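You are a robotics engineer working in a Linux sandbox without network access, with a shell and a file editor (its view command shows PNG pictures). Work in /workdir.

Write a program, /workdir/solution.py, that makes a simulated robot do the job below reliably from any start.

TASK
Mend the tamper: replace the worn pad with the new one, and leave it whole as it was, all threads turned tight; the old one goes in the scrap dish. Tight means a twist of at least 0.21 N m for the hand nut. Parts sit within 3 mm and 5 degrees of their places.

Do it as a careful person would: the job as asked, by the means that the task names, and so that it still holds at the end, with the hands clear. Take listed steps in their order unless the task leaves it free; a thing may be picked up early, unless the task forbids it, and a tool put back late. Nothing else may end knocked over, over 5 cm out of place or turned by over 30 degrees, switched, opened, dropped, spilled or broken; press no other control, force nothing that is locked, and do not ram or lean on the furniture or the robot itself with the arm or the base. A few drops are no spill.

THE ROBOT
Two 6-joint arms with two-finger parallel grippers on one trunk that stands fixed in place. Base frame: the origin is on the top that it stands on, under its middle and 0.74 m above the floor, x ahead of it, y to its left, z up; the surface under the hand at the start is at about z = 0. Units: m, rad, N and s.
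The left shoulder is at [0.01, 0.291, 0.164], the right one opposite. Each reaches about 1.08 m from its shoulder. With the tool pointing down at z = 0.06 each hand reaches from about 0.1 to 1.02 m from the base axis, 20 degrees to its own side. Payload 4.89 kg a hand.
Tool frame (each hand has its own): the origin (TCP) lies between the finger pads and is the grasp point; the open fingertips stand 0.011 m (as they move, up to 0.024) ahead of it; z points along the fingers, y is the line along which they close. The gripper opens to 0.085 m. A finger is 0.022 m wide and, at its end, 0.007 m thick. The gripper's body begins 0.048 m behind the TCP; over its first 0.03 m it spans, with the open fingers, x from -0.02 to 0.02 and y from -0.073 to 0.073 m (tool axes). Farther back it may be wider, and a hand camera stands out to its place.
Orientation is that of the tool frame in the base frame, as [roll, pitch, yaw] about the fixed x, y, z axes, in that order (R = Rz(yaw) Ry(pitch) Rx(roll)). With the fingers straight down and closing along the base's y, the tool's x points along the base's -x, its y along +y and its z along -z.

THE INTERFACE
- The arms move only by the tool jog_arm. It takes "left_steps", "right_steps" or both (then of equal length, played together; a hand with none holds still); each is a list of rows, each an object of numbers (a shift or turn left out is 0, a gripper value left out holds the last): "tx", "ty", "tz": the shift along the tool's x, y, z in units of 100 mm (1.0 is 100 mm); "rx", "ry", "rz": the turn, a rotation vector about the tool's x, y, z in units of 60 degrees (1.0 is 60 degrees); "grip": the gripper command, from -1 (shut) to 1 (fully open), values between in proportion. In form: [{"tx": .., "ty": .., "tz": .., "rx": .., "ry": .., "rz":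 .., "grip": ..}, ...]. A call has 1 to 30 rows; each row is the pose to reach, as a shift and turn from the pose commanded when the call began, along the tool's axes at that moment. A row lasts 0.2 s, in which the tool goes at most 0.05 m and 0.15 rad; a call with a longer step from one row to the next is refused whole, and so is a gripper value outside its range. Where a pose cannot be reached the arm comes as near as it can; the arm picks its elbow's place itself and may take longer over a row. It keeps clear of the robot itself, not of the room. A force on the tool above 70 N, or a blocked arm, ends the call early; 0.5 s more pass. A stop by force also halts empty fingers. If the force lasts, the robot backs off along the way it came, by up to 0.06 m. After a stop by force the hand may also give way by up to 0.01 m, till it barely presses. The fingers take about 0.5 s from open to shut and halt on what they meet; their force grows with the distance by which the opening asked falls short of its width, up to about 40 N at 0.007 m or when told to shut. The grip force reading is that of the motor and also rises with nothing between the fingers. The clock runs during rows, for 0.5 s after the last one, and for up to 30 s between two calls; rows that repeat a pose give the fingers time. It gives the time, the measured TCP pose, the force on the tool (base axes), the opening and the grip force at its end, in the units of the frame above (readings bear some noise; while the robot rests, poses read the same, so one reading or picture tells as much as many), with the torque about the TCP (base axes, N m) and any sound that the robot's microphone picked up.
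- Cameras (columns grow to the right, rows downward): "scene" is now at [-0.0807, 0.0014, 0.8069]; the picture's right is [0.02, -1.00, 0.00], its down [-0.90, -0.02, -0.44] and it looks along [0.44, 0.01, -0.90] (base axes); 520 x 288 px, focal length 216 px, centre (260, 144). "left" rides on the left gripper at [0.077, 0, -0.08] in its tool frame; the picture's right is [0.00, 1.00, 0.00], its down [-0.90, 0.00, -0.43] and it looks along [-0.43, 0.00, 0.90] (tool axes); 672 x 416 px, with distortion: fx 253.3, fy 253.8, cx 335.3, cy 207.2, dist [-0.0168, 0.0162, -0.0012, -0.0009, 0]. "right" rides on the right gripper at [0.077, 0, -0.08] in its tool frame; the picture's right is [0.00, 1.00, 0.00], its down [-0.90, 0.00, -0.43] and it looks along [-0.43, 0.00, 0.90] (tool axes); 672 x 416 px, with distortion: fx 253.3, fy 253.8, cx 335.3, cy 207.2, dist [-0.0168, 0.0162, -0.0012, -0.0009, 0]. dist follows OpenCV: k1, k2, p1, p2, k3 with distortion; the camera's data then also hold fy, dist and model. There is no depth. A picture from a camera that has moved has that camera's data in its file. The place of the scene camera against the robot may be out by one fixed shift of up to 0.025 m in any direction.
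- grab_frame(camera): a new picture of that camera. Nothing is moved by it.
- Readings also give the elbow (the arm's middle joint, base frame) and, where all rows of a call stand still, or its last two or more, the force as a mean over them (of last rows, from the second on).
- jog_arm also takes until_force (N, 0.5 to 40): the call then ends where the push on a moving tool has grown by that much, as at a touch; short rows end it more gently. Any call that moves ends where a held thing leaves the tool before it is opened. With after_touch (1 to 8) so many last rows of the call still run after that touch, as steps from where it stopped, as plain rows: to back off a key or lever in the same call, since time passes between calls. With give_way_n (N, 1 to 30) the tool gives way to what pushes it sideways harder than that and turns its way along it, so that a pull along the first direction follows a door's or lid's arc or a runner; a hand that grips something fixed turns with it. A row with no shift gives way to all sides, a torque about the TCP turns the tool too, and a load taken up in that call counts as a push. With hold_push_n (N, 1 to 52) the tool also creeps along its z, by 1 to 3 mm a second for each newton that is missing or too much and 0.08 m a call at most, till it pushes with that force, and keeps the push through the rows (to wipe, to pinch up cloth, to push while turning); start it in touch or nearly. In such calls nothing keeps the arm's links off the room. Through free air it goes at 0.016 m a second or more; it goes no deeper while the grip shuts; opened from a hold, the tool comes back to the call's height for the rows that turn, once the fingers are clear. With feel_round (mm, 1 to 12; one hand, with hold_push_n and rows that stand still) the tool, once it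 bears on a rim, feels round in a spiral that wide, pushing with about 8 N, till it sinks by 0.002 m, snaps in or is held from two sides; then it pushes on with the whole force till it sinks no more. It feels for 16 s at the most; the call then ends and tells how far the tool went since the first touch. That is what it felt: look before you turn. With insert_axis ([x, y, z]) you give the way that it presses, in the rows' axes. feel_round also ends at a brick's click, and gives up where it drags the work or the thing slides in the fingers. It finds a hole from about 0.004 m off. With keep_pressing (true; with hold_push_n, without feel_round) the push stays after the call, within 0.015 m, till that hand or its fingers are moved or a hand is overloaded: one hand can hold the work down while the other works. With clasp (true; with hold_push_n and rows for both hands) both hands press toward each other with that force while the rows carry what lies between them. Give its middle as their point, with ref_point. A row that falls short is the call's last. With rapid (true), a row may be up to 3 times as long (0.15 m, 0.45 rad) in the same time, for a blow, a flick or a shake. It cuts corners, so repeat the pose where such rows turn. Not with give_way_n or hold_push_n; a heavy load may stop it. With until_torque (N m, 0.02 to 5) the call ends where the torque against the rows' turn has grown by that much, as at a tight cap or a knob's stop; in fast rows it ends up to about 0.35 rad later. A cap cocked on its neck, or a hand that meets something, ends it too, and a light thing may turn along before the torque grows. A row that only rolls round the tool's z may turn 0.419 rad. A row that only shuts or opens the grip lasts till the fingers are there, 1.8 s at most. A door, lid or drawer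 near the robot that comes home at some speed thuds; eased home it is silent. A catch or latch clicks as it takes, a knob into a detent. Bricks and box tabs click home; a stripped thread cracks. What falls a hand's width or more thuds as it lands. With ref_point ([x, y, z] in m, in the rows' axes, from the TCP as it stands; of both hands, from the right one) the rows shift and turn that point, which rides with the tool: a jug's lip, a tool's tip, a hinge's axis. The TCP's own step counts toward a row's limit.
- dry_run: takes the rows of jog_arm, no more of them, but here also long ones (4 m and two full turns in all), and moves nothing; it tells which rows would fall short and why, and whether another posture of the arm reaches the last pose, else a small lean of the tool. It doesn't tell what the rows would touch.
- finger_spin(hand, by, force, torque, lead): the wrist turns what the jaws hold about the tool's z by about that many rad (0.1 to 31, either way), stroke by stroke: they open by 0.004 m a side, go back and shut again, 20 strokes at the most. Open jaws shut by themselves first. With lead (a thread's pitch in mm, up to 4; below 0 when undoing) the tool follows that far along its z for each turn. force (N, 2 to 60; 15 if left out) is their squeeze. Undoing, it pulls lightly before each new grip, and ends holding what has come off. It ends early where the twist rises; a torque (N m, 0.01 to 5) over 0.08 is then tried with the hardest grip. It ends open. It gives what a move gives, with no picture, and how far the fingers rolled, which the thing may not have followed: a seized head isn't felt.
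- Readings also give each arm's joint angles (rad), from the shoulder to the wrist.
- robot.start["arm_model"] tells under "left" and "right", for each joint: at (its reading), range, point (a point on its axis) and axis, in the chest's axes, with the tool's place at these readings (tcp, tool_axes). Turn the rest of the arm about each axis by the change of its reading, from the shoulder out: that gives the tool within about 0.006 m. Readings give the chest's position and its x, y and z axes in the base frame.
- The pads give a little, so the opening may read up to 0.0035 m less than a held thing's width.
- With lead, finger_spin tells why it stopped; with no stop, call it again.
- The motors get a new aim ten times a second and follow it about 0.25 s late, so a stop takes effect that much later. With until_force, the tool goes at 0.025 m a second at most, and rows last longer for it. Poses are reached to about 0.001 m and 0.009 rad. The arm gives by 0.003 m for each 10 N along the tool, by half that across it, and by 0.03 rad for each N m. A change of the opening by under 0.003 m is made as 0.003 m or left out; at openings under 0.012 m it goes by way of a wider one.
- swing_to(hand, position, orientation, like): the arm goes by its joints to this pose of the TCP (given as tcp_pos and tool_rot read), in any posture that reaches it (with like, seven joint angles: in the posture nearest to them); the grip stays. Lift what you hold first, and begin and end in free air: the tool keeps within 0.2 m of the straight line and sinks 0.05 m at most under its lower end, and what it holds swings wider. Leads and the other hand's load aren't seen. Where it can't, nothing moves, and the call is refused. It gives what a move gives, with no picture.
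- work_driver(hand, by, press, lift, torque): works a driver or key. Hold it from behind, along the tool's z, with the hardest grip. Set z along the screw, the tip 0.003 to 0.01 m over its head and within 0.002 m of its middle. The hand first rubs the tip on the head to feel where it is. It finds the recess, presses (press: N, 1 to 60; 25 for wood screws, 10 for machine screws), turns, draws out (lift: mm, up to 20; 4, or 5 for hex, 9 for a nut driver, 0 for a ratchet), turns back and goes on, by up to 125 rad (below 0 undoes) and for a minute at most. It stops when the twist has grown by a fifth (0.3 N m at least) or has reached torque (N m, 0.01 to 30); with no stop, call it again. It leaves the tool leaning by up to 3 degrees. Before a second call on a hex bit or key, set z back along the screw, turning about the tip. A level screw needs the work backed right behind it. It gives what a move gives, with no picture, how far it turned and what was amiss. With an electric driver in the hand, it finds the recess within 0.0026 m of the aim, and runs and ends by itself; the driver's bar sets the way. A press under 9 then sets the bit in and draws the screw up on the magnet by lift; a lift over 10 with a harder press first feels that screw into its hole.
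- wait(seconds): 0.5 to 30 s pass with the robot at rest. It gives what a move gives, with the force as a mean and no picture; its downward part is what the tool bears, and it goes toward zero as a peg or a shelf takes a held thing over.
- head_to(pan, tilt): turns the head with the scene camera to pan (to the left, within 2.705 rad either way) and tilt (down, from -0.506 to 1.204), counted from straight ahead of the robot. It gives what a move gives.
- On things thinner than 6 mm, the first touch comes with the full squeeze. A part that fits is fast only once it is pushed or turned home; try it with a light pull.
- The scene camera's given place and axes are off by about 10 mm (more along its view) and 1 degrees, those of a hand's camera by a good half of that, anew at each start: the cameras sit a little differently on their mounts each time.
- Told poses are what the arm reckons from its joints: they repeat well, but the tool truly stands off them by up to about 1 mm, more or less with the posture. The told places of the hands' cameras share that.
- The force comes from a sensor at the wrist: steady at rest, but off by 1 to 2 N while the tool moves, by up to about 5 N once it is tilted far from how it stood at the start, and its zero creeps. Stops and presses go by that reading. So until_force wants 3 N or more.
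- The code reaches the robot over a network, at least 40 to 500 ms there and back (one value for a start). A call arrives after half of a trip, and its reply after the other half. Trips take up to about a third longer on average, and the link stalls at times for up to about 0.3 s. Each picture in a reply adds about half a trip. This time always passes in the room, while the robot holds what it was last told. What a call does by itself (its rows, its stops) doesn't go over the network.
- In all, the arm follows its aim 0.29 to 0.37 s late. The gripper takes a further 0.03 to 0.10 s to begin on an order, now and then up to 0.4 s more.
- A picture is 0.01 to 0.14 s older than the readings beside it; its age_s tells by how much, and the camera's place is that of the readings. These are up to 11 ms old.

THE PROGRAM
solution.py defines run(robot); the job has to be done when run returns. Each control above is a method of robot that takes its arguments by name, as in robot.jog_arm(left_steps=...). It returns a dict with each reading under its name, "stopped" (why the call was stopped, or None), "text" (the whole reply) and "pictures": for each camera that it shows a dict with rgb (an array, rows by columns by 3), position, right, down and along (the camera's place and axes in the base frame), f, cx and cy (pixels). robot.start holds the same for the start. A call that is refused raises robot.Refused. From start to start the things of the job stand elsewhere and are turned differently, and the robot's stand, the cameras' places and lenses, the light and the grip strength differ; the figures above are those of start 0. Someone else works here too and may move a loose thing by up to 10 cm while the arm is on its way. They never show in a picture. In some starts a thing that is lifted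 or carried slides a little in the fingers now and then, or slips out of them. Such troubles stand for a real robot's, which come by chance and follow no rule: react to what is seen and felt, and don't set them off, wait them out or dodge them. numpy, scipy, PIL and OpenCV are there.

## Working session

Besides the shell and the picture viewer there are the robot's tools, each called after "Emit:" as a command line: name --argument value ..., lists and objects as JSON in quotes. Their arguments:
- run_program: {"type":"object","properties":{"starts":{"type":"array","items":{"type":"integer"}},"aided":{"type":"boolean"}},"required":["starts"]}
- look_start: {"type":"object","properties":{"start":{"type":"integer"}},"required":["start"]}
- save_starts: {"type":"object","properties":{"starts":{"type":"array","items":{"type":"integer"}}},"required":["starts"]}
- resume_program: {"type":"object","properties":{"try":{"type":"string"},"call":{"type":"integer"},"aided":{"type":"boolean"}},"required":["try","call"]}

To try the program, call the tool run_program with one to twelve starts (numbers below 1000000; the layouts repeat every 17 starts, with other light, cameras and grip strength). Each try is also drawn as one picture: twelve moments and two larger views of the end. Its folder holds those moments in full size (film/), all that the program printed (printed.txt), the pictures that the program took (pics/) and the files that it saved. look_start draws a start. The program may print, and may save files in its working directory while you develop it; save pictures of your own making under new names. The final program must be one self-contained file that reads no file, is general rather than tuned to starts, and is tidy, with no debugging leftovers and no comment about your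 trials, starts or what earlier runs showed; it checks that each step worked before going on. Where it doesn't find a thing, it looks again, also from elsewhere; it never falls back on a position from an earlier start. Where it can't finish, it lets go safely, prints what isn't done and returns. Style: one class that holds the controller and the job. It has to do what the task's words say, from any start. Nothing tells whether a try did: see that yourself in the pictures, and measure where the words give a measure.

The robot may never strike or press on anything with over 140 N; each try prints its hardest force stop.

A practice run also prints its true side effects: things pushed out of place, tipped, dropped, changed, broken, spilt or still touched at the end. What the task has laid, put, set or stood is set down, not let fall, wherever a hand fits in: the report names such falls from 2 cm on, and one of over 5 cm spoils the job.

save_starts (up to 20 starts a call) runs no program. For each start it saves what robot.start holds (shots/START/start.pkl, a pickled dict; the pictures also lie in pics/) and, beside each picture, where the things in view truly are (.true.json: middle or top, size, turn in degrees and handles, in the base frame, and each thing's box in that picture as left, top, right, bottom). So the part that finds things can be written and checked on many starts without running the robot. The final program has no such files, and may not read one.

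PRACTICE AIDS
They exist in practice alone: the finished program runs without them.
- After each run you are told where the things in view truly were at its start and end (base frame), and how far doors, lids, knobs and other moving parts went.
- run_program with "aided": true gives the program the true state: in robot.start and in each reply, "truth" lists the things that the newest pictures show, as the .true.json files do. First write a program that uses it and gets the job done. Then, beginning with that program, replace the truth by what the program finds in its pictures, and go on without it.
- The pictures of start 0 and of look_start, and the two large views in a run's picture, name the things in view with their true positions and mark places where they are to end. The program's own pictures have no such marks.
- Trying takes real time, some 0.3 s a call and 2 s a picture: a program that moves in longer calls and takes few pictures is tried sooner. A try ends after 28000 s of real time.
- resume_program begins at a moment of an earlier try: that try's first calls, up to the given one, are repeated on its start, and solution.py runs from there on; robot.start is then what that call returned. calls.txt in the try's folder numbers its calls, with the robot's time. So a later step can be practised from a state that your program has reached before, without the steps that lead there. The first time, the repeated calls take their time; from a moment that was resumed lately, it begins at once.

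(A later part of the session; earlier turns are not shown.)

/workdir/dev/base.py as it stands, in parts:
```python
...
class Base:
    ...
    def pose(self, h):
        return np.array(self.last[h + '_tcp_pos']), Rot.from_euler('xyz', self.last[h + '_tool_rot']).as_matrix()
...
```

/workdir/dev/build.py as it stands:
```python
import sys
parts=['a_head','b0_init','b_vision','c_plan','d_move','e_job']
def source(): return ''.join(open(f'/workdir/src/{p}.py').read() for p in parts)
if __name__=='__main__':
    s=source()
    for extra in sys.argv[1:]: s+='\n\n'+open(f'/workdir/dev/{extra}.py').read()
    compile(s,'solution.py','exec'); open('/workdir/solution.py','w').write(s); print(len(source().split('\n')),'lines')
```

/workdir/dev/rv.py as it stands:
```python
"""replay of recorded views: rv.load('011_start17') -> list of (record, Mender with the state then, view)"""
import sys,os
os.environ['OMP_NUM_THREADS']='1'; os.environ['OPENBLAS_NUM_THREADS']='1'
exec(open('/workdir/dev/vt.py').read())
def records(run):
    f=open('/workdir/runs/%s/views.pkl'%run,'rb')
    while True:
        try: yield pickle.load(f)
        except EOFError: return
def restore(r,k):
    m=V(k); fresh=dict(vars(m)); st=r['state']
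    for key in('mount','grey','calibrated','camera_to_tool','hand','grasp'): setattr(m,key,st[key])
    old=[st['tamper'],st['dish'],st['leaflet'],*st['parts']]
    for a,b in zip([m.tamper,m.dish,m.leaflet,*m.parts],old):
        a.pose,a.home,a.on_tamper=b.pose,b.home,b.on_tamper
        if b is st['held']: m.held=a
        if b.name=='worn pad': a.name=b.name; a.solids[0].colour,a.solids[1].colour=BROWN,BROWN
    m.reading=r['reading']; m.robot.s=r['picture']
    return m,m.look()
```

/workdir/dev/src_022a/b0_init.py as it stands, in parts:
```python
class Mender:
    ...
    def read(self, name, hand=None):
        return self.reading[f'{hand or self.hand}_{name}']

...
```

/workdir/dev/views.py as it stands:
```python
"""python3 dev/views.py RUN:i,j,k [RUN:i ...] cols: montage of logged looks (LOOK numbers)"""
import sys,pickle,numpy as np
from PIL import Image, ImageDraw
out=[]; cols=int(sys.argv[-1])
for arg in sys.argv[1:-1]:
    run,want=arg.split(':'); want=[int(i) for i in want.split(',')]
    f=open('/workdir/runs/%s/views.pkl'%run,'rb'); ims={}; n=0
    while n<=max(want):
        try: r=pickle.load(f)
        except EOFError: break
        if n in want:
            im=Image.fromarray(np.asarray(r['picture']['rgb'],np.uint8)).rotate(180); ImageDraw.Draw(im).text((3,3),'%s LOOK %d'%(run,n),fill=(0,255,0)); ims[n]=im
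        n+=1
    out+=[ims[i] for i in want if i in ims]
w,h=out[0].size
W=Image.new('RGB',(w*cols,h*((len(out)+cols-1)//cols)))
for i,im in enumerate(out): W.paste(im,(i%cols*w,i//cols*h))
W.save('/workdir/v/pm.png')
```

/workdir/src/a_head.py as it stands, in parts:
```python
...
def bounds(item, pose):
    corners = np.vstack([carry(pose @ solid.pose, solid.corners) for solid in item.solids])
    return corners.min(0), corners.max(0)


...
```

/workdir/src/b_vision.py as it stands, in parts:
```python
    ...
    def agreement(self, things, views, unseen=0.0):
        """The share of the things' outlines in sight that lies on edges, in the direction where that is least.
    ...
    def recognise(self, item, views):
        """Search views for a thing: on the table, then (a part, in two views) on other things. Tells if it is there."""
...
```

```bash
cd /workdir && cat > dev/t34.py <<'E'
"""first two-view recognition of each logged search for a part, against the truth: t34.py PART"""
exec(open('/workdir/dev/rv.py').read())
import re,glob
cv2.setNumThreads(1)
for d in sorted(glob.glob('/workdir/runs/02[01]_*'))[int(sys.argv[1])::2]:
    run=d.split('/')[-1]; k=int(run.split('start')[1]); jobs=[]; looks=[]; fresh=False
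    for line in open(d+'/log.txt'):
        if mm:=re.search(r'LOOK (\d+)',line): looks.append(int(mm[1]))
        if re.search(r' find\((?!tamper|leaflet|scrap)',line) and '->' not in line: fresh=True
        if (mm:=re.search(r'recognise\(([a-z ]+), \[view view\]\) -> (\w+) (.*)',line)) and fresh and mm[1] not in('tamper','scrap dish','leaflet'):
            jobs.append((looks[-2],looks[-1],mm[1],mm[2],mm[3])); fresh=False
    jobs=jobs[:5]
    if not jobs: continue
    R=list(islice(records(run),jobs[-1][1]+1))
    for a,b,name,was,where in jobs:
        _,v1=restore(R[a],k); m,v2=restore(R[b],k); t0=time.time()
        cands=[p for p in m.parts if p.name==name and p.on_tamper is None]
        T=[t for t in (R[b]['truth'] or [])+(R[a]['truth'] or []) if 'centre' in t and name.split()[-1] in t['name']]
        def off(p): return min([norm(np.mean(bounds(p,p.pose),0)[:2]-t['centre'][:2]) for t in T],default=9) if p.pose is not None else 9
        if not cands: continue
        p=max(cands,key=off); ok=m.recognise(p,[v1,v2])
        print(run,a,b,name,'was',was,where[:48],'| now',ok,'off %.0f z %.3f t%.0f q%.2f %.0fs'%(1000*off(p),p.pose[2,3],np.degrees(np.arccos(p.pose[2,2].clip(-1,1))),m.agreement([p],[v1,v2]),time.time()-t0) if p.pose is not None else '',flush=True)
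E
nohup python3 dev/t34.py 0 > /tmp/t34_0.txt 2>&1 &
nohup python3 dev/t34.py 1 > /tmp/t34_1.txt 2>&1 &
sleep 560; cat /tmp/t34_0.txt /tmp/t34_1.txt | cut -c1-170
```

```text
020_start85 23 24 new pad was True <0.1389 0.3055 0.0000 h-0.0 t0.0> | now True off 1 z 0.000 t0 q0.93 16s
020_start85 38 39 hand nut was True <0.3785 -0.0530 0.0170 h-0.0 t0.0> | now True off 0 z 0.017 t180 q0.93 7s
020_start85 42 43 hand nut was True <0.3777 -0.0529 0.0170 h-0.0 t0.0> | now True off 1 z 0.000 t0 q0.88 8s
020_start85 46 47 hand nut was True <0.3784 -0.0529 0.0170 h-0.0 t0.0> | now True off 1 z 0.000 t0 q0.87 5s
020_start85 50 51 hand nut was True <0.3772 -0.0528 0.0000 h-0.0 t0.0> | now False off 1 z 0.000 t0 q0.00 50s
020_start87 46 47 worn pad was True <0.2216 0.0730 0.0280 h108.1 t69.4> | now True off 7 z 0.028 t111 q0.77 78s
020_start87 50 51 worn pad was True <0.2222 0.0735 0.0280 h108.3 t69.4> | now True off 7 z 0.028 t111 q0.77 71s
020_start87 54 55 worn pad was True <0.2216 0.0725 0.0255 h107.9 t70.9> | now True off 7 z 0.025 t107 q0.75 46s
020_start87 58 59 worn pad was True <0.2222 0.0735 0.0280 h108.5 t69.4> | now True off 7 z 0.028 t111 q0.82 9s
020_start87 62 63 worn pad was True <0.2218 0.0729 0.0280 h107.3 t69.4> | now True off 7 z 0.028 t111 q0.80 9s
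020_start89 26 27 hand nut was False <0.1686 -0.0641 0.0000 h-150.2 t0.0> | now False off 1 z 0.000 t0 q0.00 64s
020_start89 34 35 hand nut was True <0.3231 0.2310 0.0000 h-0.0 t0.0> | now True off 1 z 0.000 t0 q0.85 5s
020_start89 52 53 worn pad was True <0.2148 0.0373 0.0402 h118.8 t68.0> | now True off 10 z 0.040 t112 q0.86 30s
020_start89 56 57 worn pad was True <0.2150 0.0370 0.0411 h119.3 t69.9> | now True off 9 z 0.041 t110 q0.73 63s
020_start89 60 61 worn pad was True <0.2142 0.0371 0.0416 h118.9 t70.2> | now True off 9 z 0.042 t110 q0.73 58s
020_start91 32 33 hand nut was True <0.2837 -0.1806 0.0056 h4.5 t44.1> | now True off 0 z 0.006 t44 q0.90 8s
020_start84 32 33 top bar was False <0.2544 0.1529 0.0000 h-85.1 t0.0> | now True off 0 z 0.008 t33 q0.74 34s
020_start84 53 54 top bar was False <0.2187 0.0951 0.0880 h-85.0 t0.0> | now True off 0 z 0.008 t32 q0.86 3s
020_start84 74 75 top bar was False <0.2188 0.0953 0.0880 h-84.9 t0.0> | now True off 1 z 0.007 t32 q0.84 36s
020_start84 95 96 top bar was False <0.2187 0.0952 0.0880 h-84.9 t0.0> | now True off 0 z 0.008 t31 q0.82 34s
020_start84 116 117 top bar was False <0.2185 0.0950 0.0880 h-84.9 t0.0> | now True off 1 z 0.007 t32 q0.87 4s
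020_start86 28 29 hand nut was True <0.2171 0.1577 0.1335 h133.8 t29.7> | now True off 1 z 0.112 t31 q0.92 48s
020_start86 34 35 hand nut was True <0.2080 0.1649 0.1118 h-28.3 t26.0> | now True off 1 z 0.112 t26 q0.93 13s
020_start86 54 55 spacer was True <0.3060 0.3302 0.0110 h127.9 t90.0> | now True off 1 z 0.011 t90 q0.63 21s
020_start86 77 78 new pad was True <0.2777 0.0101 0.0166 h-50.4 t6.3> | now False off 1 z 0.000 t0 q0.00 101s
020_start86 94 95 spacer was False <0.3208 -0.0856 0.0000 h-66.4 t0.0> | now False off 427 z 0.011 t90 q0.00 33s
020_start88 32 33 top bar was True <0.4070 0.0897 0.0890 h-91.3 t0.1> | now True off 1 z 0.089 t1 q0.77 20s
020_start88 57 58 new pad was True <0.2621 0.1760 0.0000 h-0.0 t0.0> | now True off 2 z 0.000 t0 q0.96 9s
020_start88 66 67 guide bar was True <0.1148 0.1204 0.0000 h-92.3 t0.0> | now True off 9000 z 0.000 t0 q0.81 3s
020_start88 78 79 spacer was False <0.4108 0.2235 0.0000 h-91.4 t0.0> | now False off 2 z 0.000 t0 q0.00 31s
020_start90 33 34 hand nut was True <0.4541 -0.0276 0.0000 h-0.0 t0.0> | now True off 2 z 0.000 t0 q0.77 5s
020_start90 43 44 spacer was False <0.3058 -0.0688 0.0000 h-101.6 t0.0> | now True off 9000 z 0.000 t0 q0.53 25s
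020_start90 57 58 guide bar was True <0.3346 0.0655 0.0523 h-101.6 t0.1> | now True off 9000 z 0.054 t25 q0.71 33s
020_start90 73 74 new pad was False <0.3297 0.0736 0.0000 h-35.9 t0.0> | now True off 9000 z 0.022 t90 q0.78 86s
020_start90 90 91 new pad was False <0.3282 0.0359 0.0150 h-101.7 t0.0> | now True off 9000 z 0.022 t90 q0.88 8s
020_start92 35 36 guide bar was True <0.3316 -0.0017 0.0000 h-128.3 t0.0> | now True off 1 z 0.000 t0 q0.83 3s
020_start92 37 38 guide bar was True <0.3318 -0.0017 0.0000 h-128.4 t0.0> | now True off 2 z 0.000 t0 q0.87 3s
020_start92 39 40 guide bar was True <0.3321 -0.0019 0.0000 h-128.4 t0.0> | now True off 2 z 0.000 t0 q0.89 3s
```

```bash
cd /workdir && grep -n -B3 -A22 "LOOK 78 " runs/020_start86/log.txt | cut -c1-170; python3 dev/views.py 020_start86:77,78 2; cat dev/t28.py
```

```text
678- 907.3    approach(<generator object Mender)
679- 907.3     in_reach([9]) -> True
680- 910.2    .. -> [<0.2289 -0.0523 0.3000 h-120.0 t0.0>] left <0.2290 -0.0523 0.2984 h-120.1 t0.5> F [-0.1, -0.2, 0.1] T 0.01 g 0.0321
681: 910.2    LOOK 78 call 440 new pad d(1.3 -0.8 15.5) y0.0 t0
682- 910.2    recognise(new pad, [view view]) -> True <0.2777 0.0101 0.0166 h-50.4 t6.3>
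683- 910.2    approach(<generator object Mender)
684- 910.2     in_reach([9]) -> True
685- 919.6    .. -> [<0.3394 0.0611 0.3000 h-60.0 t0.0>] left <0.3385 0.0602 0.3005 h-60.3 t0.4> F [0.3, 0.4, -0.2] T 0.03 g 0.0321
686- 919.6    LOOK 79 call 443 new pad d(2.4 -1.7 -0.9) y0.0 t0
687- 919.6    approach(<generator object Mender)
688- 919.6     in_reach([5]) -> True
689- 921.7    .. -> [<0.2161 -0.0410 0.3000 h-90.0 t0.0>] left <0.2172 -0.0413 0.2989 h-89.5 t0.2> F [0.3, 0.2, -0.4] T 0.02 g 0.0321
690- 921.7    LOOK 80 call 446 new pad d(2.4 -1.7 -0.9) y0.0 t0
691- 921.7    recognise(new pad, [view view]) -> True <0.2777 0.0114 0.0172 h-14.6 t5.4>
692- 921.7   find(new pad, []) -> None <0.2777 0.0114 0.0172 h-14.6 t5.4>
693- 921.7   approach(<generator object Mender)
694- 921.7    in_reach([5]) -> True
695- 928.7   .. -> [<0.2739 0.0124 0.2400 h-66.4 t0.0> <0.2739 0.0124 0.0718 h-66.4 t0.0>] left <0.2754 0.0130 0.2396 h-66.8 t0.3> F [0.0, 0.3, 0.6] T 0.03 g 0.0321
696- 929.5   set_gap(0.032) -> None left <0.2754 0.0128 0.2397 h-66.9 t0.3> F [-0.2, 0.2, 0.5] T 0.03 g 0.0321
697- 929.5   LOOK 81 call 450 new pad d(3.1 -1.1 -1.6) y0.0 t0
698- 929.5   refine(new pad, [view]) -> 0.9357 <0.2781 0.0119 0.0172 h-14.6 t5.4>
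699- 931.0   move(<0.2743 0.0129 0.1907 h-66.4 t0.0>) -> False left <0.2741 0.0129 0.1911 h-66.2 t0.1> F [0.3, 0.2, 0.2] T 0.03 g 0.0321
700- 931.0   LOOK 82 call 452 new pad d(2.7 -1.7 -1.6) y0.0 t0
701- 931.0   refine(new pad, [view view], 0.002) -> 0.8917 <0.2780 0.0119 0.0172 h-14.6 t5.4>
702- 932.3   settle(<0.2742 0.0129 0.1907 h-66.4 t0.0>) -> None left <0.2741 0.0129 0.1911 h-66.7 t0.1> F [-0.1, 0.0, 0.0] T 0.04 g 0.0321
703- 938.0   rise(-0.1193, 0.01, until_force=8) -> False left <0.2742 0.0124 0.0719 h-66.7 t0.1> F [0.1, 0.2, 0.3] T 0.04 g 0.0321
"""guesses near a given place: RUN a,b name x,y"""
exec(open('/workdir/dev/rv.py').read())
run,pair,name,xy=sys.argv[1:5]; k=int(run.split('start')[1]); R=list(records(run)); xy=np.array(list(map(float,xy.split(','))))
a,b=map(int,pair.split(',')); _,v1=restore(R[a],k); m,v2=restore(R[b],k); views=[v1,v2]
p=[p for p in m.parts if p.name==name and p.on_tamper is None][0]
others=[o for o in m.known() if o is not p]
def mid(P): return carry(P,np.mean(bounds(p,np.eye(4)),0)[None])[0]
def d(P): return '%s h%.0f t%.0f'%(np.round(mid(P),3),np.degrees(heading_of(P)),np.degrees(np.arccos(P[2,2])))
p.good_fit=0; n=0
for h in m.guesses(p,views,(0.0,0.006),others):
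    g=p.pose; n+=1
    if norm(mid(g)[:2]-xy)>.04: continue
    q=m.refine(p,views,.012,False,h>0)
    print(n,h,d(g),'->',d(p.pose),round(q,2),plausible(p,p.pose,others,views))
print(n)
```

View /workdir/v/pm.png

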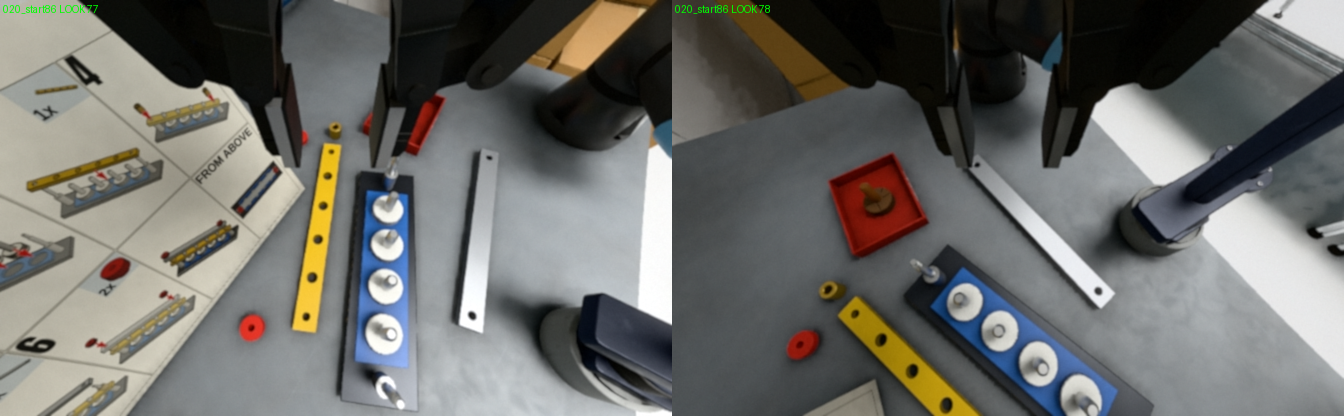

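```bash
cd /workdir && sleep 500; (tail -n +17 /tmp/t34_0.txt; tail -n +23 /tmp/t34_1.txt) | cut -c1-170; pgrep -f t34
```

```text
020_start91 50 51 worn pad was True <0.3395 0.2089 0.0279 h121.4 t75.0> | now True off 6 z 0.028 t105 q0.73 46s
020_start91 70 71 spacer was False <0.3535 0.0680 0.0000 h-55.3 t0.0> | now False off 2 z 0.000 t0 q0.00 33s
020_start93 28 29 hand nut was True <0.3971 0.1320 0.1324 h-147.9 t31.7> | now True off 1 z 0.132 t148 q0.94 61s
020_start93 45 46 hand nut was False <0.1344 0.0508 0.0000 h43.2 t0.0> | now False off 296 z 0.000 t0 q0.00 50s
020_start93 62 63 hand nut was False <0.1334 0.0495 0.1100 h-163.1 t0.0> | now False off 296 z 0.110 t0 q0.00 52s
020_start93 79 80 hand nut was False <0.1333 0.0492 0.1100 h-163.1 t0.0> | now False off 296 z 0.110 t0 q0.00 42s
020_start93 92 93 hand nut was False <0.1335 0.0493 0.1100 h-163.1 t0.0> | now False off 296 z 0.110 t0 q0.00 57s
021_start100 27 28 top bar was True <0.3295 -0.0111 0.0000 h-131.2 t0.0> | now True off 1 z -0.000 t0 q0.96 4s
021_start100 29 30 top bar was True <0.3294 -0.0112 0.0000 h-131.2 t0.0> | now True off 1 z 0.000 t0 q0.96 3s
021_start100 31 32 top bar was True <0.3554 -0.0515 0.0000 h-131.8 t0.0> | now True off 2 z 0.000 t0 q0.97 3s
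021_start100 43 44 guide bar was True <0.2244 0.0741 0.0000 h-131.5 t0.0> | now True off 1 z 0.000 t0 q0.83 4s
021_start100 45 46 guide bar was True <0.2245 0.0742 -0.0000 h-131.5 t0.0> | now True off 1 z -0.000 t0 q0.81 3s
021_start102 29 30 top bar was True <0.3376 -0.0213 -0.0000 h-120.9 t0.0> | now True off 9000 z -0.000 t0 q0.97 3s
021_start102 39 40 guide bar was True <0.3129 -0.0032 0.0068 h59.8 t31.6> | now True off 9000 z 0.007 t32 q0.90 4s
021_start102 43 44 guide bar was True <0.3130 -0.0034 0.0070 h60.0 t33.5> | now True off 9000 z 0.007 t31 q0.90 4s
021_start102 47 48 guide bar was True <0.3547 -0.0260 0.0000 h62.3 t0.0> | now True off 9000 z 0.000 t0 q0.87 4s
021_start102 55 56 worn pad was True <0.1766 0.0295 0.0224 h130.1 t87.4> | now True off 9000 z 0.022 t93 q0.75 63s
021_start104 32 33 top bar was True <0.3394 0.0126 0.0000 h-105.3 t0.0> | now True off 1 z 0.000 t0 q0.97 4s
021_start104 34 35 top bar was True <0.3395 0.0128 -0.0000 h-105.3 t0.0> | now True off 1 z 0.000 t0 q0.97 4s
021_start104 36 37 top bar was True <0.3679 -0.0027 0.0000 h-103.1 t0.0> | now True off 1 z -0.000 t0 q0.97 4s
021_start104 46 47 guide bar was True <0.2236 0.0967 0.0000 h-103.7 t0.0> | now True off 1 z 0.000 t0 q0.96 4s
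021_start104 48 49 guide bar was True <0.2235 0.0966 0.0000 h-103.7 t0.0> | now True off 1 z 0.000 t0 q0.96 4s
021_start106 29 30 top bar was True <0.1750 0.0822 0.0150 h-115.3 t90.0> | now True off 1 z 0.015 t90 q0.79 41s
021_start106 33 34 top bar was True <0.1744 0.0823 0.0150 h-115.2 t90.0> | now True off 1 z 0.015 t90 q0.56 36s
021_start106 37 38 top bar was True <0.1642 0.0799 -0.0000 h-114.4 t0.0> | now True off 0 z -0.000 t0 q0.97 4s
021_start106 39 40 top bar was True <0.1641 0.0800 0.0000 h-114.4 t0.0> | now True off 0 z -0.000 t0 q0.97 4s
021_start106 41 42 top bar was True <0.1171 0.0821 0.0000 h-118.7 t0.0> | now True off 9000 z 0.000 t0 q0.77 4s
021_start96 30 31 top bar was True <0.1836 0.1537 0.0000 h-112.0 t0.0> | now True off 9000 z 0.000 t0 q0.97 4s
020_start92 41 42 guide bar was True <0.3321 -0.0020 0.0000 h-128.4 t0.0> | now True off 1 z 0.000 t0 q0.90 3s
020_start92 43 44 guide bar was True <0.3317 -0.0016 -0.0000 h-128.4 t0.0> | now True off 2 z -0.000 t0 q0.76 4s
020_start94 33 34 top bar was True <0.2490 -0.0389 0.0881 h-25.4 t0.1> | now True off 0 z 0.088 t0 q0.75 37s
020_start94 41 42 spacer was False <0.1563 0.0438 0.0000 h-21.1 t0.0> | now True off 9 z 0.066 t67 q0.72 33s
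020_start94 63 64 worn pad was False <0.2686 -0.1263 0.0000 h-27.5 t0.0> | now True off 7 z 0.022 t90 q0.53 65s
021_start101 32 33 top bar was True <0.1479 0.0965 0.0000 h-86.2 t0.0> | now True off 1 z 0.000 t0 q0.97 4s
021_start101 34 35 top bar was True <0.1476 0.0964 0.0000 h-86.2 t0.0> | now True off 1 z 0.000 t0 q0.97 4s
021_start101 36 37 top bar was True <0.0998 0.0970 -0.0000 h-93.7 t0.0> | now True off 2 z -0.000 t0 q0.96 3s
021_start101 46 47 guide bar was True <0.2833 0.1054 0.0000 h-85.0 t0.0> | now True off 1 z 0.000 t0 q0.74 4s
021_start101 48 49 guide bar was True <0.2836 0.1052 0.0000 h-85.0 t0.0> | now True off 0 z 0.000 t0 q0.73 4s
021_start103 32 33 top bar was True <0.1868 -0.0111 0.0000 h-66.8 t0.0> | now True off 9000 z 0.000 t0 q0.96 3s
021_start103 42 43 guide bar was True <0.1896 0.0511 0.0000 h-64.5 t0.0> | now True off 1 z 0.000 t0 q0.94 3s
021_start103 44 45 guide bar was True <0.1899 0.0512 0.0000 h-64.5 t0.0> | now True off 1 z 0.000 t0 q0.92 4s
021_start103 46 47 guide bar was True <0.1800 0.0685 0.0000 h-64.9 t0.0> | now True off 1 z 0.000 t0 q0.93 4s
021_start103 48 49 spacer was True <0.1186 0.1490 0.0019 h-131.1 t13.5> | now True off 1 z 0.000 t0 q0.72 3s
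021_start105 32 33 top bar was True <0.3325 0.1037 0.0000 h-86.2 t0.0> | now True off 1 z 0.000 t0 q0.96 3s
021_start105 36 37 top bar was True <0.3172 0.1123 0.0000 h-84.7 t0.0> | now True off 0 z 0.000 t0 q0.96 3s
021_start105 46 47 guide bar was True <0.3420 0.0957 0.0000 h-90.3 t0.0> | now True off 1 z 0.000 t0 q0.91 4s
021_start105 48 49 guide bar was True <0.3418 0.0959 -0.0000 h-90.3 t0.0> | now True off 1 z -0.000 t0 q0.93 4s
021_start105 50 51 guide bar was True <0.3244 0.1254 0.0000 h-90.2 t0.0> | now True off 1 z -0.000 t0 q0.93 4s
021_start97 32 33 top bar was True <0.3141 0.0827 0.0000 h-77.1 t0.0> | now True off 0 z 0.000 t0 q0.96 3s
021_start97 42 43 guide bar was True <0.4687 0.1333 0.0000 h-70.1 t0.0> | now True off 9000 z 0.000 t0 q0.88 3s
021_start97 44 45 guide bar was True <0.4685 0.1334 0.0000 h-70.2 t0.0> | now True off 9000 z 0.000 t0 q0.90 4s
021_start97 46 47 guide bar was True <0.4788 0.1491 0.0000 h-71.5 t0.0> | now True off 9000 z 0.000 t0 q0.95 4s
021_start97 54 55 worn pad was True <0.3389 0.0210 0.0220 h-157.1 t90.0> | now True off 8 z 0.022 t90 q0.91 8s
021_start99 32 33 top bar was True <0.2881 0.0825 0.0000 h-75.0 t0.0> | now True off 1 z 0.000 t0 q0.97 3s
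021_start99 34 35 top bar was True <0.2881 0.0823 0.0000 h-74.9 t0.0> | now True off 1 z 0.000 t0 q0.97 4s
021_start99 36 37 top bar was True <0.3373 0.0845 0.0000 h-74.1 t0.0> | now True off 1 z 0.000 t0 q0.97 4s
021_start99 46 47 guide bar was True <0.2945 0.0702 0.0000 h-74.1 t0.0> | now True off 1 z 0.000 t0 q0.89 4s
021_start99 48 49 guide bar was True <0.2948 0.0701 -0.0000 h-74.0 t0.0> | now True off 0 z 0.000 t0 q0.79 4s
12182
```

```bash
cd /workdir && pkill -f t34.py; (timeout 560 python3 dev/mock.py 0,1,2,3,4,5,6,7,8 31 > /tmp/m0.txt 2>&1 & timeout 560 python3 dev/mock.py 9,10,11,12,13,14,15,16 32 > /tmp/m1.txt 2>&1; wait; cat /tmp/m0.txt /tmp/m1.txt | cut -c1-220)
```

```text
The tamper is mended.
LAYOUT 0 OK sim 929 s, 368 calls, 69 pics, real 46 s setbacks []
The tamper is mended.
LAYOUT 1 OK sim 944 s, 372 calls, 72 pics, real 48 s setbacks []
The tamper is mended.
LAYOUT 2 OK sim 955 s, 372 calls, 72 pics, real 49 s setbacks []
The tamper is mended.
LAYOUT 3 OK sim 948 s, 371 calls, 72 pics, real 49 s setbacks []
The tamper is mended.
LAYOUT 4 OK sim 937 s, 368 calls, 69 pics, real 44 s setbacks []
The tamper is mended.
LAYOUT 5 OK sim 940 s, 370 calls, 72 pics, real 43 s setbacks []
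The tamper is mended.
LAYOUT 6 OK sim 948 s, 370 calls, 72 pics, real 44 s setbacks []
The tamper is mended.
LAYOUT 7 OK sim 926 s, 365 calls, 67 pics, real 39 s setbacks []
The tamper is mended.
LAYOUT 8 OK sim 985 s, 413 calls, 72 pics, real 38 s setbacks []
The tamper is mended.
LAYOUT 9 OK sim 1011 s, 425 calls, 71 pics, real 49 s setbacks []
The tamper is mended.
LAYOUT 10 OK sim 937 s, 370 calls, 72 pics, real 49 s setbacks []
The tamper is mended.
LAYOUT 11 OK sim 948 s, 371 calls, 70 pics, real 47 s setbacks []
The tamper is mended.
LAYOUT 12 OK sim 946 s, 371 calls, 72 pics, real 49 s setbacks []
The tamper is mended.
LAYOUT 13 OK sim 942 s, 370 calls, 72 pics, real 44 s setbacks []
The tamper is mended.
LAYOUT 14 OK sim 949 s, 376 calls, 72 pics, real 41 s setbacks []
The tamper is mended.
LAYOUT 15 OK sim 919 s, 366 calls, 67 pics, real 41 s setbacks []
The tamper is mended.
LAYOUT 16 OK sim 937 s, 369 calls, 72 pics, real 42 s setbacks []
```

```bash
cd /workdir && cat dev/hm.py dev/butter2.py; sed -n 1,200p dev/mock2.py
```

```text
"""the practice harness on the mock: hm.py LAYOUT extras..."""
import sys; argv=sys.argv; __name__='x'
exec(open('/workdir/dev/mock.py').read())
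for e in argv[2:]: exec(open('/workdir/dev/%s.py'%e).read())
os.makedirs('/tmp/hm',exist_ok=True); os.chdir('/tmp/hm'); m=Mock(int(argv[1]),0,''); run(m); print(m.verdict() or 'OK')
TRIES, PATIENCE = 8, 600


def butter(m):
    """Practice only: lets bars and pads fall in awkward places beside the tamper, to try the recovery."""
    rng = np.random.default_rng(int(abs(np.asarray(m.robot.start['pictures']['scene']['rgb'], int).sum())) % 100003)
    lift, bring, done = m.lift, m.bring, set()
    def lift_(part):
        fresh = m.held is None
        lift(part)
        if not fresh or part.name in done or part.name in ('hand nut', 'spacer'):
            return
        done.add(part.name)
        for _ in range(60):
            side = rng.choice([-1, 1])
            if part.round:
                kind = rng.choice(['on', 'edge', 'beside'])
                y = dict(on=rng.uniform(0.015, 0.035), edge=rng.uniform(0.045, 0.058), beside=rng.uniform(0.06, 0.1))[kind]
                where = m.tamper.pose @ frame(rng.uniform(0.01, 0.05), side * y, rng.uniform(0.07, 0.12), 0, 0, 0)
                tools = [where @ frame(yaw=t) @ frame(pitch=rng.uniform(0, 0.5)) @ inv(m.grasp) for t in TURNS]
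            else:
                kind = rng.choice(['near', 'lean', 'roll'], p=[0.4, 0.4, 0.2])
                if kind == 'roll':
                    spots = m.spots(part, part.pose)
                    tools = [raised(spots[rng.integers(min(len(spots), 60))][1], 0.035) @ frame(roll=side * 1.1) @ inv(m.grasp)]
                else:
                    y = rng.uniform(0.062, 0.07) if kind == 'near' else rng.uniform(0.047, 0.056)
                    tools = [m.tamper.pose @ frame(rng.normal(0, 0.015), side * y, z, 0, 0, t + yaw) @ inv(m.grasp)
                             for yaw in [rng.normal(0, 0.02)] for z in (0.025, 0.04, 0.06) for t in (0, PI)]
            tools = [t for t in tools if m.clearance(m.hand, [t], part.width + 0.006, laden=True)[0] > 0.004]
            if tools and m.approach((m.hand, [t]) for t in tools):
                m.say('DROP', part.name, kind)
                return drop(part)
    def drop(part):
        m.held = None
        m.set_gap(part.width + 0.006)
        m.rise(0.07)
        m.set_gap(0)
        m.held = part
        raise m.lose()
    def bring_(part, target):
        if part is m.guide_bar and target is m.tamper:
            raise KeyboardInterrupt
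        return bring(part, target)
    def mend_():
        try:
            mend()
        except KeyboardInterrupt:
            print('all four recovered')
            try:
                nut = m.nuts[0]
                m.reach_for(nut, None); m.clasp(nut); m.lift(nut)
                where = m.dish.pose @ frame(rng.uniform(-0.03, 0.03), rng.uniform(-0.02, 0.02), 0.1)
                if m.approach((m.hand, [where @ frame(yaw=t) @ frame(pitch=rng.uniform(0, 0.4)) @ inv(m.grasp)]) for t in TURNS):
                    try:
                        drop(nut)
                    except RuntimeError:
                        m.say('DROP nut dish'); list(m.lookouts(nut))
            except RuntimeError as e:
                print('nut drop', e)
            m.withdraw()
    mend = m.mend
    m.lift, m.bring, m.mend = lift_, bring_, mend_
"""single steps with a forced slip: mock2.py LAYOUTS STEPS TRIALS [seed]; steps 0-5 off, 6 worn, 7 new, 8-13 on"""
import sys; argv=sys.argv; __name__='x'
exec(open('/workdir/dev/mock.py').read()); exec(open('/workdir/dev/trace.py').read())
TRIES=4
for k in map(int,argv[1].split(',')):
    m=Mock(k,0,''); M=Mender(m); saved=[]; steps=list(map(int,argv[2].split(','))); persist=Mender.persist
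    class Done(Exception): pass
    def keep(self,step,*a):
        if step.__name__=='bring':
            saved.append(copy.deepcopy((m,M,a),{id(m.rays):m.rays,id(m.start):m.start,id(m.frames):[]}))
            if len(saved)>max(steps): raise Done
        return persist(self,step,*a)
    Mender.persist=keep
    try: M.mend()
    except Done: pass
    Mender.persist=persist
    for i in steps:
        for n in range(int(argv[3])):
            seed=int(argv[4]) if len(argv)>4 else 0
            m2,M2,a=copy.deepcopy(saved[i],{id(m.rays):m.rays,id(m.start):m.start}); m2.trouble='p'; m2.rng=np.random.default_rng([seed,k,i,n]); m2.notes=[]
            m2.note=lambda *x,m2=m2:(lambda t:m2.notes.append(t) if t not in m2.notes[-1:] else 0)(' '.join(map(str,x)))
            T=traced(m2,open('/tmp/mock_%d_%d_%d.log'%(k,i,n),'w')); vars(T).update(vars(M2)); t0,s0=time.time(),m2.t
            try: T.persist(T.bring,*a); out='done'
            except RuntimeError as e: out='FAILED'
            except Exception: out='CRASH'; traceback.print_exc(limit=-3)
            p=m2.w.parts[[q is a[0] for q in T.parts].index(True)]
            good=(p.on_tamper is not None and getattr(p,'turns',0)<=0) if a[1] is T.tamper else norm((inv(m2.w.dish.pose)@p.pose)[:2,3])<.06 if a[1] is T.dish else norm((p.pose-a[0].pose)[:3,3])<.02
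            print(k,i,n,out,'OK' if good else 'BAD','%.0f/%.0f s'%(m2.t-s0,time.time()-t0),[x for x in m2.notes if not x.startswith(('slip','felt'))],[' '.join(x.split()[1:])[:34] for x in T.setbacks[1:]],flush=True)
```

```bash
cd /workdir && (timeout 570 python3 dev/hm.py 6 trace butter2 tail > /tmp/h0.txt 2>&1 & timeout 570 python3 dev/mock2.py 3,12 2,5,7,8,11 2 5 > /tmp/h1.txt 2>&1; wait; tail -15 /tmp/h0.txt | cut -c1-250; cat /tmp/h1.txt | cut -c1-260; grep -c . /tmp/hm/log.txt; grep -n "DROP\|drag\|make_room" /tmp/hm/log.txt | head -20 | cut -c1-200)
```

```text
   [mock 385] FALL top bar 0.04
   [mock 417] touch top bar
   [mock 417] dragged top bar [0.025 0.043]
   [mock 540] FALL guide bar 0.035
   [mock 609] FALL worn pad 0.094
   [mock 627] HIT tamper
Stopped: the worn pad sticks. Not done: put the worn pad in the scrap dish, fit the new pad, build the tamper up.
t=757 10 setbacks
['new pad', 'guide bar', 'spacer', 'spacer', 'top bar', 'hand nut', 'hand nut', 'loose nut', 'loose nut', 'worn not in dish', 'FALL top bar 0.04', 'FALL guide bar 0.035', 'FALL worn pad 0.094', 'HIT tamper']
3 2 0 done OK 29/1 s [] []
3 2 1 done OK 29/1 s [] []
3 5 0 done OK 30/1 s [] []
3 5 1 done OK 66/14 s ['lands [0.373 0.082 0.038] 0.97', 'HIT pad'] []
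3 7 0 done OK 110/25 s ['lands [0.288 0.121 0.022] 0.0'] ['the new pad has to be stood on the']
3 7 1 done OK 112/25 s ['lands [0.307 0.125 0.022] 0.0'] ['the new pad has to be stood on the']
3 8 0 done OK 63/12 s ['lands [0.202 0.088 0.   ] 1.0'] []
3 8 1 done OK 92/13 s ['lands [0.241 0.104 0.026] 1.0'] ['the guide bar has to be stood on t']
3 11 0 done OK 57/7 s ['lands [0.507 0.093 0.   ] 1.0'] []
3 11 1 done OK 57/8 s ['lands [0.508 0.1   0.   ] 1.0'] []
12 2 0 done OK 118/174 s ['lands [0.354 0.072 0.009] 0.92', 'touch top bar', 'dragged top bar [-0.018 -0.03 ]'] []
12 2 1 done OK 28/1 s [] []
658
283: 383.6  DROP top bar near
440: 538.6  DROP guide bar roll
500: 607.7  DROP worn pad edge
```

```bash
cd /workdir && sed -n '500,658p' /tmp/hm/log.txt | grep -v "in_reach\|approach(<gen" | cut -c1-190 | head -90; tail -30 /tmp/mock_12_5_0.log | cut -c1-190
```

```text
 607.7  DROP worn pad edge
 609.2  set_gap(0.02) -> None left <0.2550 0.1270 0.1490 h-84.9 t3.3> F [0, 0, 0.0] T 0 g 0.02
 610.6  rise(0.07) -> False left <0.2550 0.1270 0.2190 h-84.9 t3.3> F [0, 0, 0.0] T 0 g 0.02
 612.1  set_gap(0) -> None left <0.2550 0.1270 0.2190 h-84.9 t3.3> F [0, 0, 0.0] T 0 g 0.0
 612.1  !! bring(worn pad, scrap dish) RuntimeError('the worn pad slipped out of the fingers')
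 612.1 recover()
 613.6  set_gap(0.04) -> None left <0.2550 0.1270 0.2190 h-84.9 t3.3> F [0, 0, 0.0] T 0 g 0.04
 614.8  rise(0, 0.01, until_force=30) -> False left <0.2550 0.1270 0.2190 h-84.9 t3.3> F [0, 0, 0.0] T 0 g 0.04
 614.8 CALL 338
 614.8 bring(worn pad, scrap dish)
 614.8  reach_for(worn pad, scrap dish)
 617.9   .. -> [<0.2567 0.1242 0.2400 h-145.0 t0.0> <0.2567 0.1242 0.0547 h-145.0 t0.0>] left <0.2570 0.1240 0.2400 h-145.0 t0.0> F [0, 0, 0.0] T 0 g 0.04
 619.4   set_gap(0.032) -> None left <0.2570 0.1240 0.2400 h-145.0 t0.0> F [0, 0, 0.0] T 0 g 0.032
 619.4   LOOK 51 call 342 
 619.4   refine(worn pad, [view]) -> 0.9292 <0.2566 0.1241 0.0000 h125.0 t0.0>
 621.6   move(<0.2566 0.1241 0.1147 h-145.0 t0.0>) -> False left <0.2570 0.1240 0.1150 h-145.0 t0.0> F [0, 0, 0.0] T 0 g 0.032
 621.6   LOOK 52 call 344 
 621.6   refine(worn pad, [view view], 0.002) -> 0.9598 <0.2566 0.1242 0.0000 h125.0 t0.0>
 623.2   settle(<0.2566 0.1242 0.1147 h-145.0 t0.0>) -> None left <0.2570 0.1240 0.1150 h-145.0 t0.0> F [0, 0, 0.0] T 0 g 0.032
 625.6   rise(-0.0603, 0.01, until_force=8) -> False left <0.2570 0.1240 0.0550 h-145.0 t0.0> F [0, 0, 0.0] T 0 g 0.032
 627.1  set_gap(0) -> None left <0.2570 0.1240 0.0550 h-145.0 t0.0> F [0, 0, 0.0] T 0 g 0.014
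 627.1  lift(worn pad)
 628.1   rise(0.06, 0.01, until_force=15) -> True left <0.2570 0.1240 0.0650 h-145.0 t0.0> F [0, 0, 0.0] T 0 g 0.014
 628.1   !! lift(worn pad) RuntimeError('the worn pad sticks')
 628.1 recover()
 629.6  set_gap(0.04) -> None left <0.2570 0.1240 0.0650 h-145.0 t0.0> F [0, 0, 0.0] T 0 g 0.04
 632.8  rise(0.105, 0.01, until_force=30) -> False left <0.2570 0.1240 0.1700 h-145.0 t0.0> F [0, 0, 0.0] T 0 g 0.04
 632.8 CALL 350
 632.8 bring(worn pad, scrap dish)
 632.8  reach_for(worn pad, scrap dish)
 634.5   .. -> [<0.2568 0.1239 0.2400 h-145.0 t0.0> <0.2568 0.1239 0.0547 h-145.0 t0.0>] left <0.2570 0.1240 0.2400 h-145.0 t0.0> F [0, 0, 0.0] T 0 g 0.04
 636.0   set_gap(0.032) -> None left <0.2570 0.1240 0.2400 h-145.0 t0.0> F [0, 0, 0.0] T 0 g 0.032
 636.0   LOOK 53 call 354 
 636.0   refine(worn pad, [view]) -> 0.9292 <0.2568 0.1239 0.0000 h125.0 t0.0>
 638.2   move(<0.2568 0.1239 0.1147 h-145.0 t0.0>) -> False left <0.2570 0.1240 0.1150 h-145.0 t0.0> F [0, 0, 0.0] T 0 g 0.032
 638.2   LOOK 54 call 356 
 638.2   refine(worn pad, [view view], 0.002) -> 0.9419 <0.2567 0.1239 0.0000 h125.0 t0.0>
 639.8   settle(<0.2567 0.1239 0.1147 h-145.0 t0.0>) -> None left <0.2570 0.1240 0.1150 h-145.0 t0.0> F [0, 0, 0.0] T 0 g 0.032
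 642.2   rise(-0.0603, 0.01, until_force=8) -> False left <0.2570 0.1240 0.0550 h-145.0 t0.0> F [0, 0, 0.0] T 0 g 0.032
 643.7  set_gap(0) -> None left <0.2570 0.1240 0.0550 h-145.0 t0.0> F [0, 0, 0.0] T 0 g 0.014
 643.7  lift(worn pad)
 644.7   rise(0.06, 0.01, until_force=15) -> True left <0.2570 0.1240 0.0650 h-145.0 t0.0> F [0, 0, 0.0] T 0 g 0.014
 644.7   !! lift(worn pad) RuntimeError('the worn pad sticks')
 644.7 recover()
 646.2  set_gap(0.04) -> None left <0.2570 0.1240 0.0650 h-145.0 t0.0> F [0, 0, 0.0] T 0 g 0.04
 649.4  rise(0.105, 0.01, until_force=30) -> False left <0.2570 0.1240 0.1700 h-145.0 t0.0> F [0, 0, 0.0] T 0 g 0.04
 649.4 CALL 362
 649.4 bring(worn pad, scrap dish)
 649.4  reach_for(worn pad, scrap dish)
 651.7   .. -> [<0.2568 0.1239 0.2400 h-115.0 t0.0> <0.2568 0.1239 0.0547 h-115.0 t0.0>] left <0.2570 0.1240 0.2400 h-115.0 t0.0> F [0, 0, 0.0] T 0 g 0.04
 653.2   set_gap(0.032) -> None left <0.2570 0.1240 0.2400 h-115.0 t0.0> F [0, 0, 0.0] T 0 g 0.032
 653.2   LOOK 55 call 366 
 653.2   refine(worn pad, [view]) -> 0.8953 <0.2568 0.1237 0.0000 h125.0 t0.0>
 655.4   move(<0.2568 0.1237 0.1147 h-115.0 t0.0>) -> False left <0.2570 0.1240 0.1150 h-115.0 t0.0> F [0, 0, 0.0] T 0 g 0.032
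 655.4   LOOK 56 call 368 
 655.4   refine(worn pad, [view view], 0.002) -> 0.9507 <0.2569 0.1238 0.0000 h125.0 t0.0>
 657.0   settle(<0.2569 0.1238 0.1147 h-115.0 t0.0>) -> None left <0.2570 0.1240 0.1150 h-115.0 t0.0> F [0, 0, 0.0] T 0 g 0.032
 659.4   rise(-0.0603, 0.01, until_force=8) -> False left <0.2570 0.1240 0.0550 h-115.0 t0.0> F [0, 0, 0.0] T 0 g 0.032
 660.9  set_gap(0) -> None left <0.2570 0.1240 0.0550 h-115.0 t0.0> F [0, 0, 0.0] T 0 g 0.014
 660.9  lift(worn pad)
 661.9   rise(0.06, 0.01, until_force=15) -> True left <0.2570 0.1240 0.0650 h-115.0 t0.0> F [0, 0, 0.0] T 0 g 0.014
 661.9   !! lift(worn pad) RuntimeError('the worn pad sticks')
 661.9 recover()
 663.4  set_gap(0.04) -> None left <0.2570 0.1240 0.0650 h-115.0 t0.0> F [0, 0, 0.0] T 0 g 0.04
 666.6  rise(0.105, 0.01, until_force=30) -> False left <0.2570 0.1240 0.1700 h-115.0 t0.0> F [0, 0, 0.0] T 0 g 0.04
 666.6 CALL 374
 666.6 bring(worn pad, scrap dish)
 666.6  reach_for(worn pad, scrap dish)
 666.6    park()
 676.1   .. -> [<0.2569 0.1238 0.2400 h35.0 t0.0> <0.2569 0.1238 0.0547 h35.0 t0.0>] right <0.2570 0.1240 0.2400 h35.0 t0.0> F [0, 0, 0.0] T 0 g 0.04
 677.6   set_gap(0.032) -> None right <0.2570 0.1240 0.2400 h35.0 t0.0> F [0, 0, 0.0] T 0 g 0.032
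 677.6   LOOK 57 call 379 
 677.6   refine(worn pad, [view]) -> 0.8625 <0.2571 0.1239 0.0000 h125.0 t0.0>
 679.8   move(<0.2571 0.1239 0.1147 h35.0 t0.0>) -> False right <0.2570 0.1240 0.1150 h35.0 t0.0> F [0, 0, 0.0] T 0 g 0.032
 679.8   LOOK 58 call 381 
 679.8   refine(worn pad, [view view], 0.002) -> 0.9293 <0.2570 0.1239 0.0000 h125.0 t0.0>
 681.4   settle(<0.2570 0.1239 0.1147 h35.0 t0.0>) -> None right <0.2570 0.1240 0.1150 h35.0 t0.0> F [0, 0, 0.0] T 0 g 0.032
 683.8   rise(-0.0603, 0.01, until_force=8) -> False right <0.2570 0.1240 0.0550 h35.0 t0.0> F [0, 0, 0.0] T 0 g 0.032
 685.3  set_gap(0) -> None right <0.2570 0.1240 0.0550 h35.0 t0.0> F [0, 0, 0.0] T 0 g 0.014
 685.3  lift(worn pad)
 686.3   rise(0.06, 0.01, until_force=15) -> True right <0.2570 0.1240 0.0650 h35.0 t0.0> F [0, 0, 0.0] T 0 g 0.014
 686.3   !! lift(worn pad) RuntimeError('the worn pad sticks')
 686.3 recover()
 687.8  set_gap(0.04) -> None right <0.2570 0.1240 0.0650 h35.0 t0.0> F [0, 0, 0.0] T 0 g 0.04
 691.0  rise(0.105, 0.01, until_force=30) -> False right <0.2570 0.1240 0.1700 h35.0 t0.0> F [0, 0, 0.0] T 0 g 0.04
 691.0 CALL 387
 691.0 bring(worn pad, scrap dish)
 691.0  reach_for(worn pad, scrap dish)
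 692.7   .. -> [<0.2569 0.1240 0.2400 h35.0 t0.0> <0.2569 0.1240 0.0547 h35.0 t0.0>] right <0.2570 0.1240 0.2400 h35.0 t0.0> F [0, 0, 0.0] T 0 g 0.04
 694.2   set_gap(0.032) -> None right <0.2570 0.1240 0.2400 h35.0 t0.0> F [0, 0, 0.0] T 0 g 0.032
 611.6    recognise(guide bar, [view view]) -> True <0.3349 0.0824 0.0000 h-70.8 t0.0>
 611.6   find(guide bar) -> None <0.3349 0.0824 0.0000 h-70.8 t0.0>
 611.6   approach(<generator object Mender)
 611.6    in_reach([11]) -> True
 615.1   .. -> [3] right <0.3320 -0.1200 0.2400 h-180.0 t0.0> F [0, 0, 0.0] T 0 g 0.0
 616.6   set_gap(0) -> None right <0.3320 -0.1200 0.2400 h-180.0 t0.0> F [0, 0, 0.0] T 0 g 0.0
 618.6   move(<0.3320 -0.1200 0.0530 h-180.0 t0.0>) -> False right <0.3320 -0.1200 0.0530 h-180.0 t0.0> F [0, 0, 0.0] T 0 g 0.0
 621.2   rise(-0.02105, 0.002, until_force=5) -> True right <0.3320 -0.1200 0.0360 h-180.0 t0.0> F [0, 0, 0.0] T 0 g 0.0
 622.0   move(<0.3120 -0.1200 0.0360 h-180.0 t0.0>, 0.004, hold_push_n=12) -> False right <0.3120 -0.1200 0.0360 h-180.0 t0.0> F [0, 0, 0.0] T 0 g 0.0
 623.4   rise(0.06) -> False right <0.3120 -0.1200 0.0960 h-180.0 t0.0> F [0, 0, 0.0] T 0 g 0.0
 623.4   find(top bar)
 623.4    approach(<generator object Mender)
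 623.4     in_reach([13]) -> True
 627.3    .. -> [<0.3885 -0.0966 0.3000 h90.0 t0.0>] right <0.3890 -0.0970 0.3000 h90.0 t0.0> F [0, 0, 0.0] T 0 g 0.0
 627.3    approach(<generator object Mender)
 627.3     in_reach([9]) -> True
 630.8    .. -> [<0.2355 -0.1434 0.3000 h30.0 t0.0>] right <0.2350 -0.1430 0.3000 h30.0 t0.0> F [0, 0, 0.0] T 0 g 0.0
 630.8    recognise(top bar, [view view]) -> True <0.3120 -0.1200 0.0000 h-73.0 t0.0>
 630.8   find(top bar) -> None <0.3120 -0.1200 0.0000 h-73.0 t0.0>
 630.8   approach(<generator object Mender)
 630.8   .. -> None right <0.2350 -0.1430 0.3000 h30.0 t0.0> F [0, 0, 0.0] T 0 g 0.0
 630.8   approach(<generator object Mender)
 630.8   .. -> None right <0.2350 -0.1430 0.3000 h30.0 t0.0> F [0, 0, 0.0] T 0 g 0.0
 630.8   find(guide bar)
 630.8    approach(<generator object Mender)
 630.8     in_reach([8]) -> True
 634.1    .. -> [<0.4105 0.1088 0.3000 h30.0 t0.0>] right <0.4100 0.1090 0.3000 h30.0 t0.0> F [0, 0, 0.0] T 0 g 0.0
 634.1    approach(<generator object Mender)
 634.1     in_reach([9]) -> True
 637.6    .. -> [<0.2594 0.0561 0.3000 h-30.0 t0.0>] right <0.2590 0.0560 0.3000 h-30.0 t0.0> F [0, 0, 0.0] T 0 g 0.0
```

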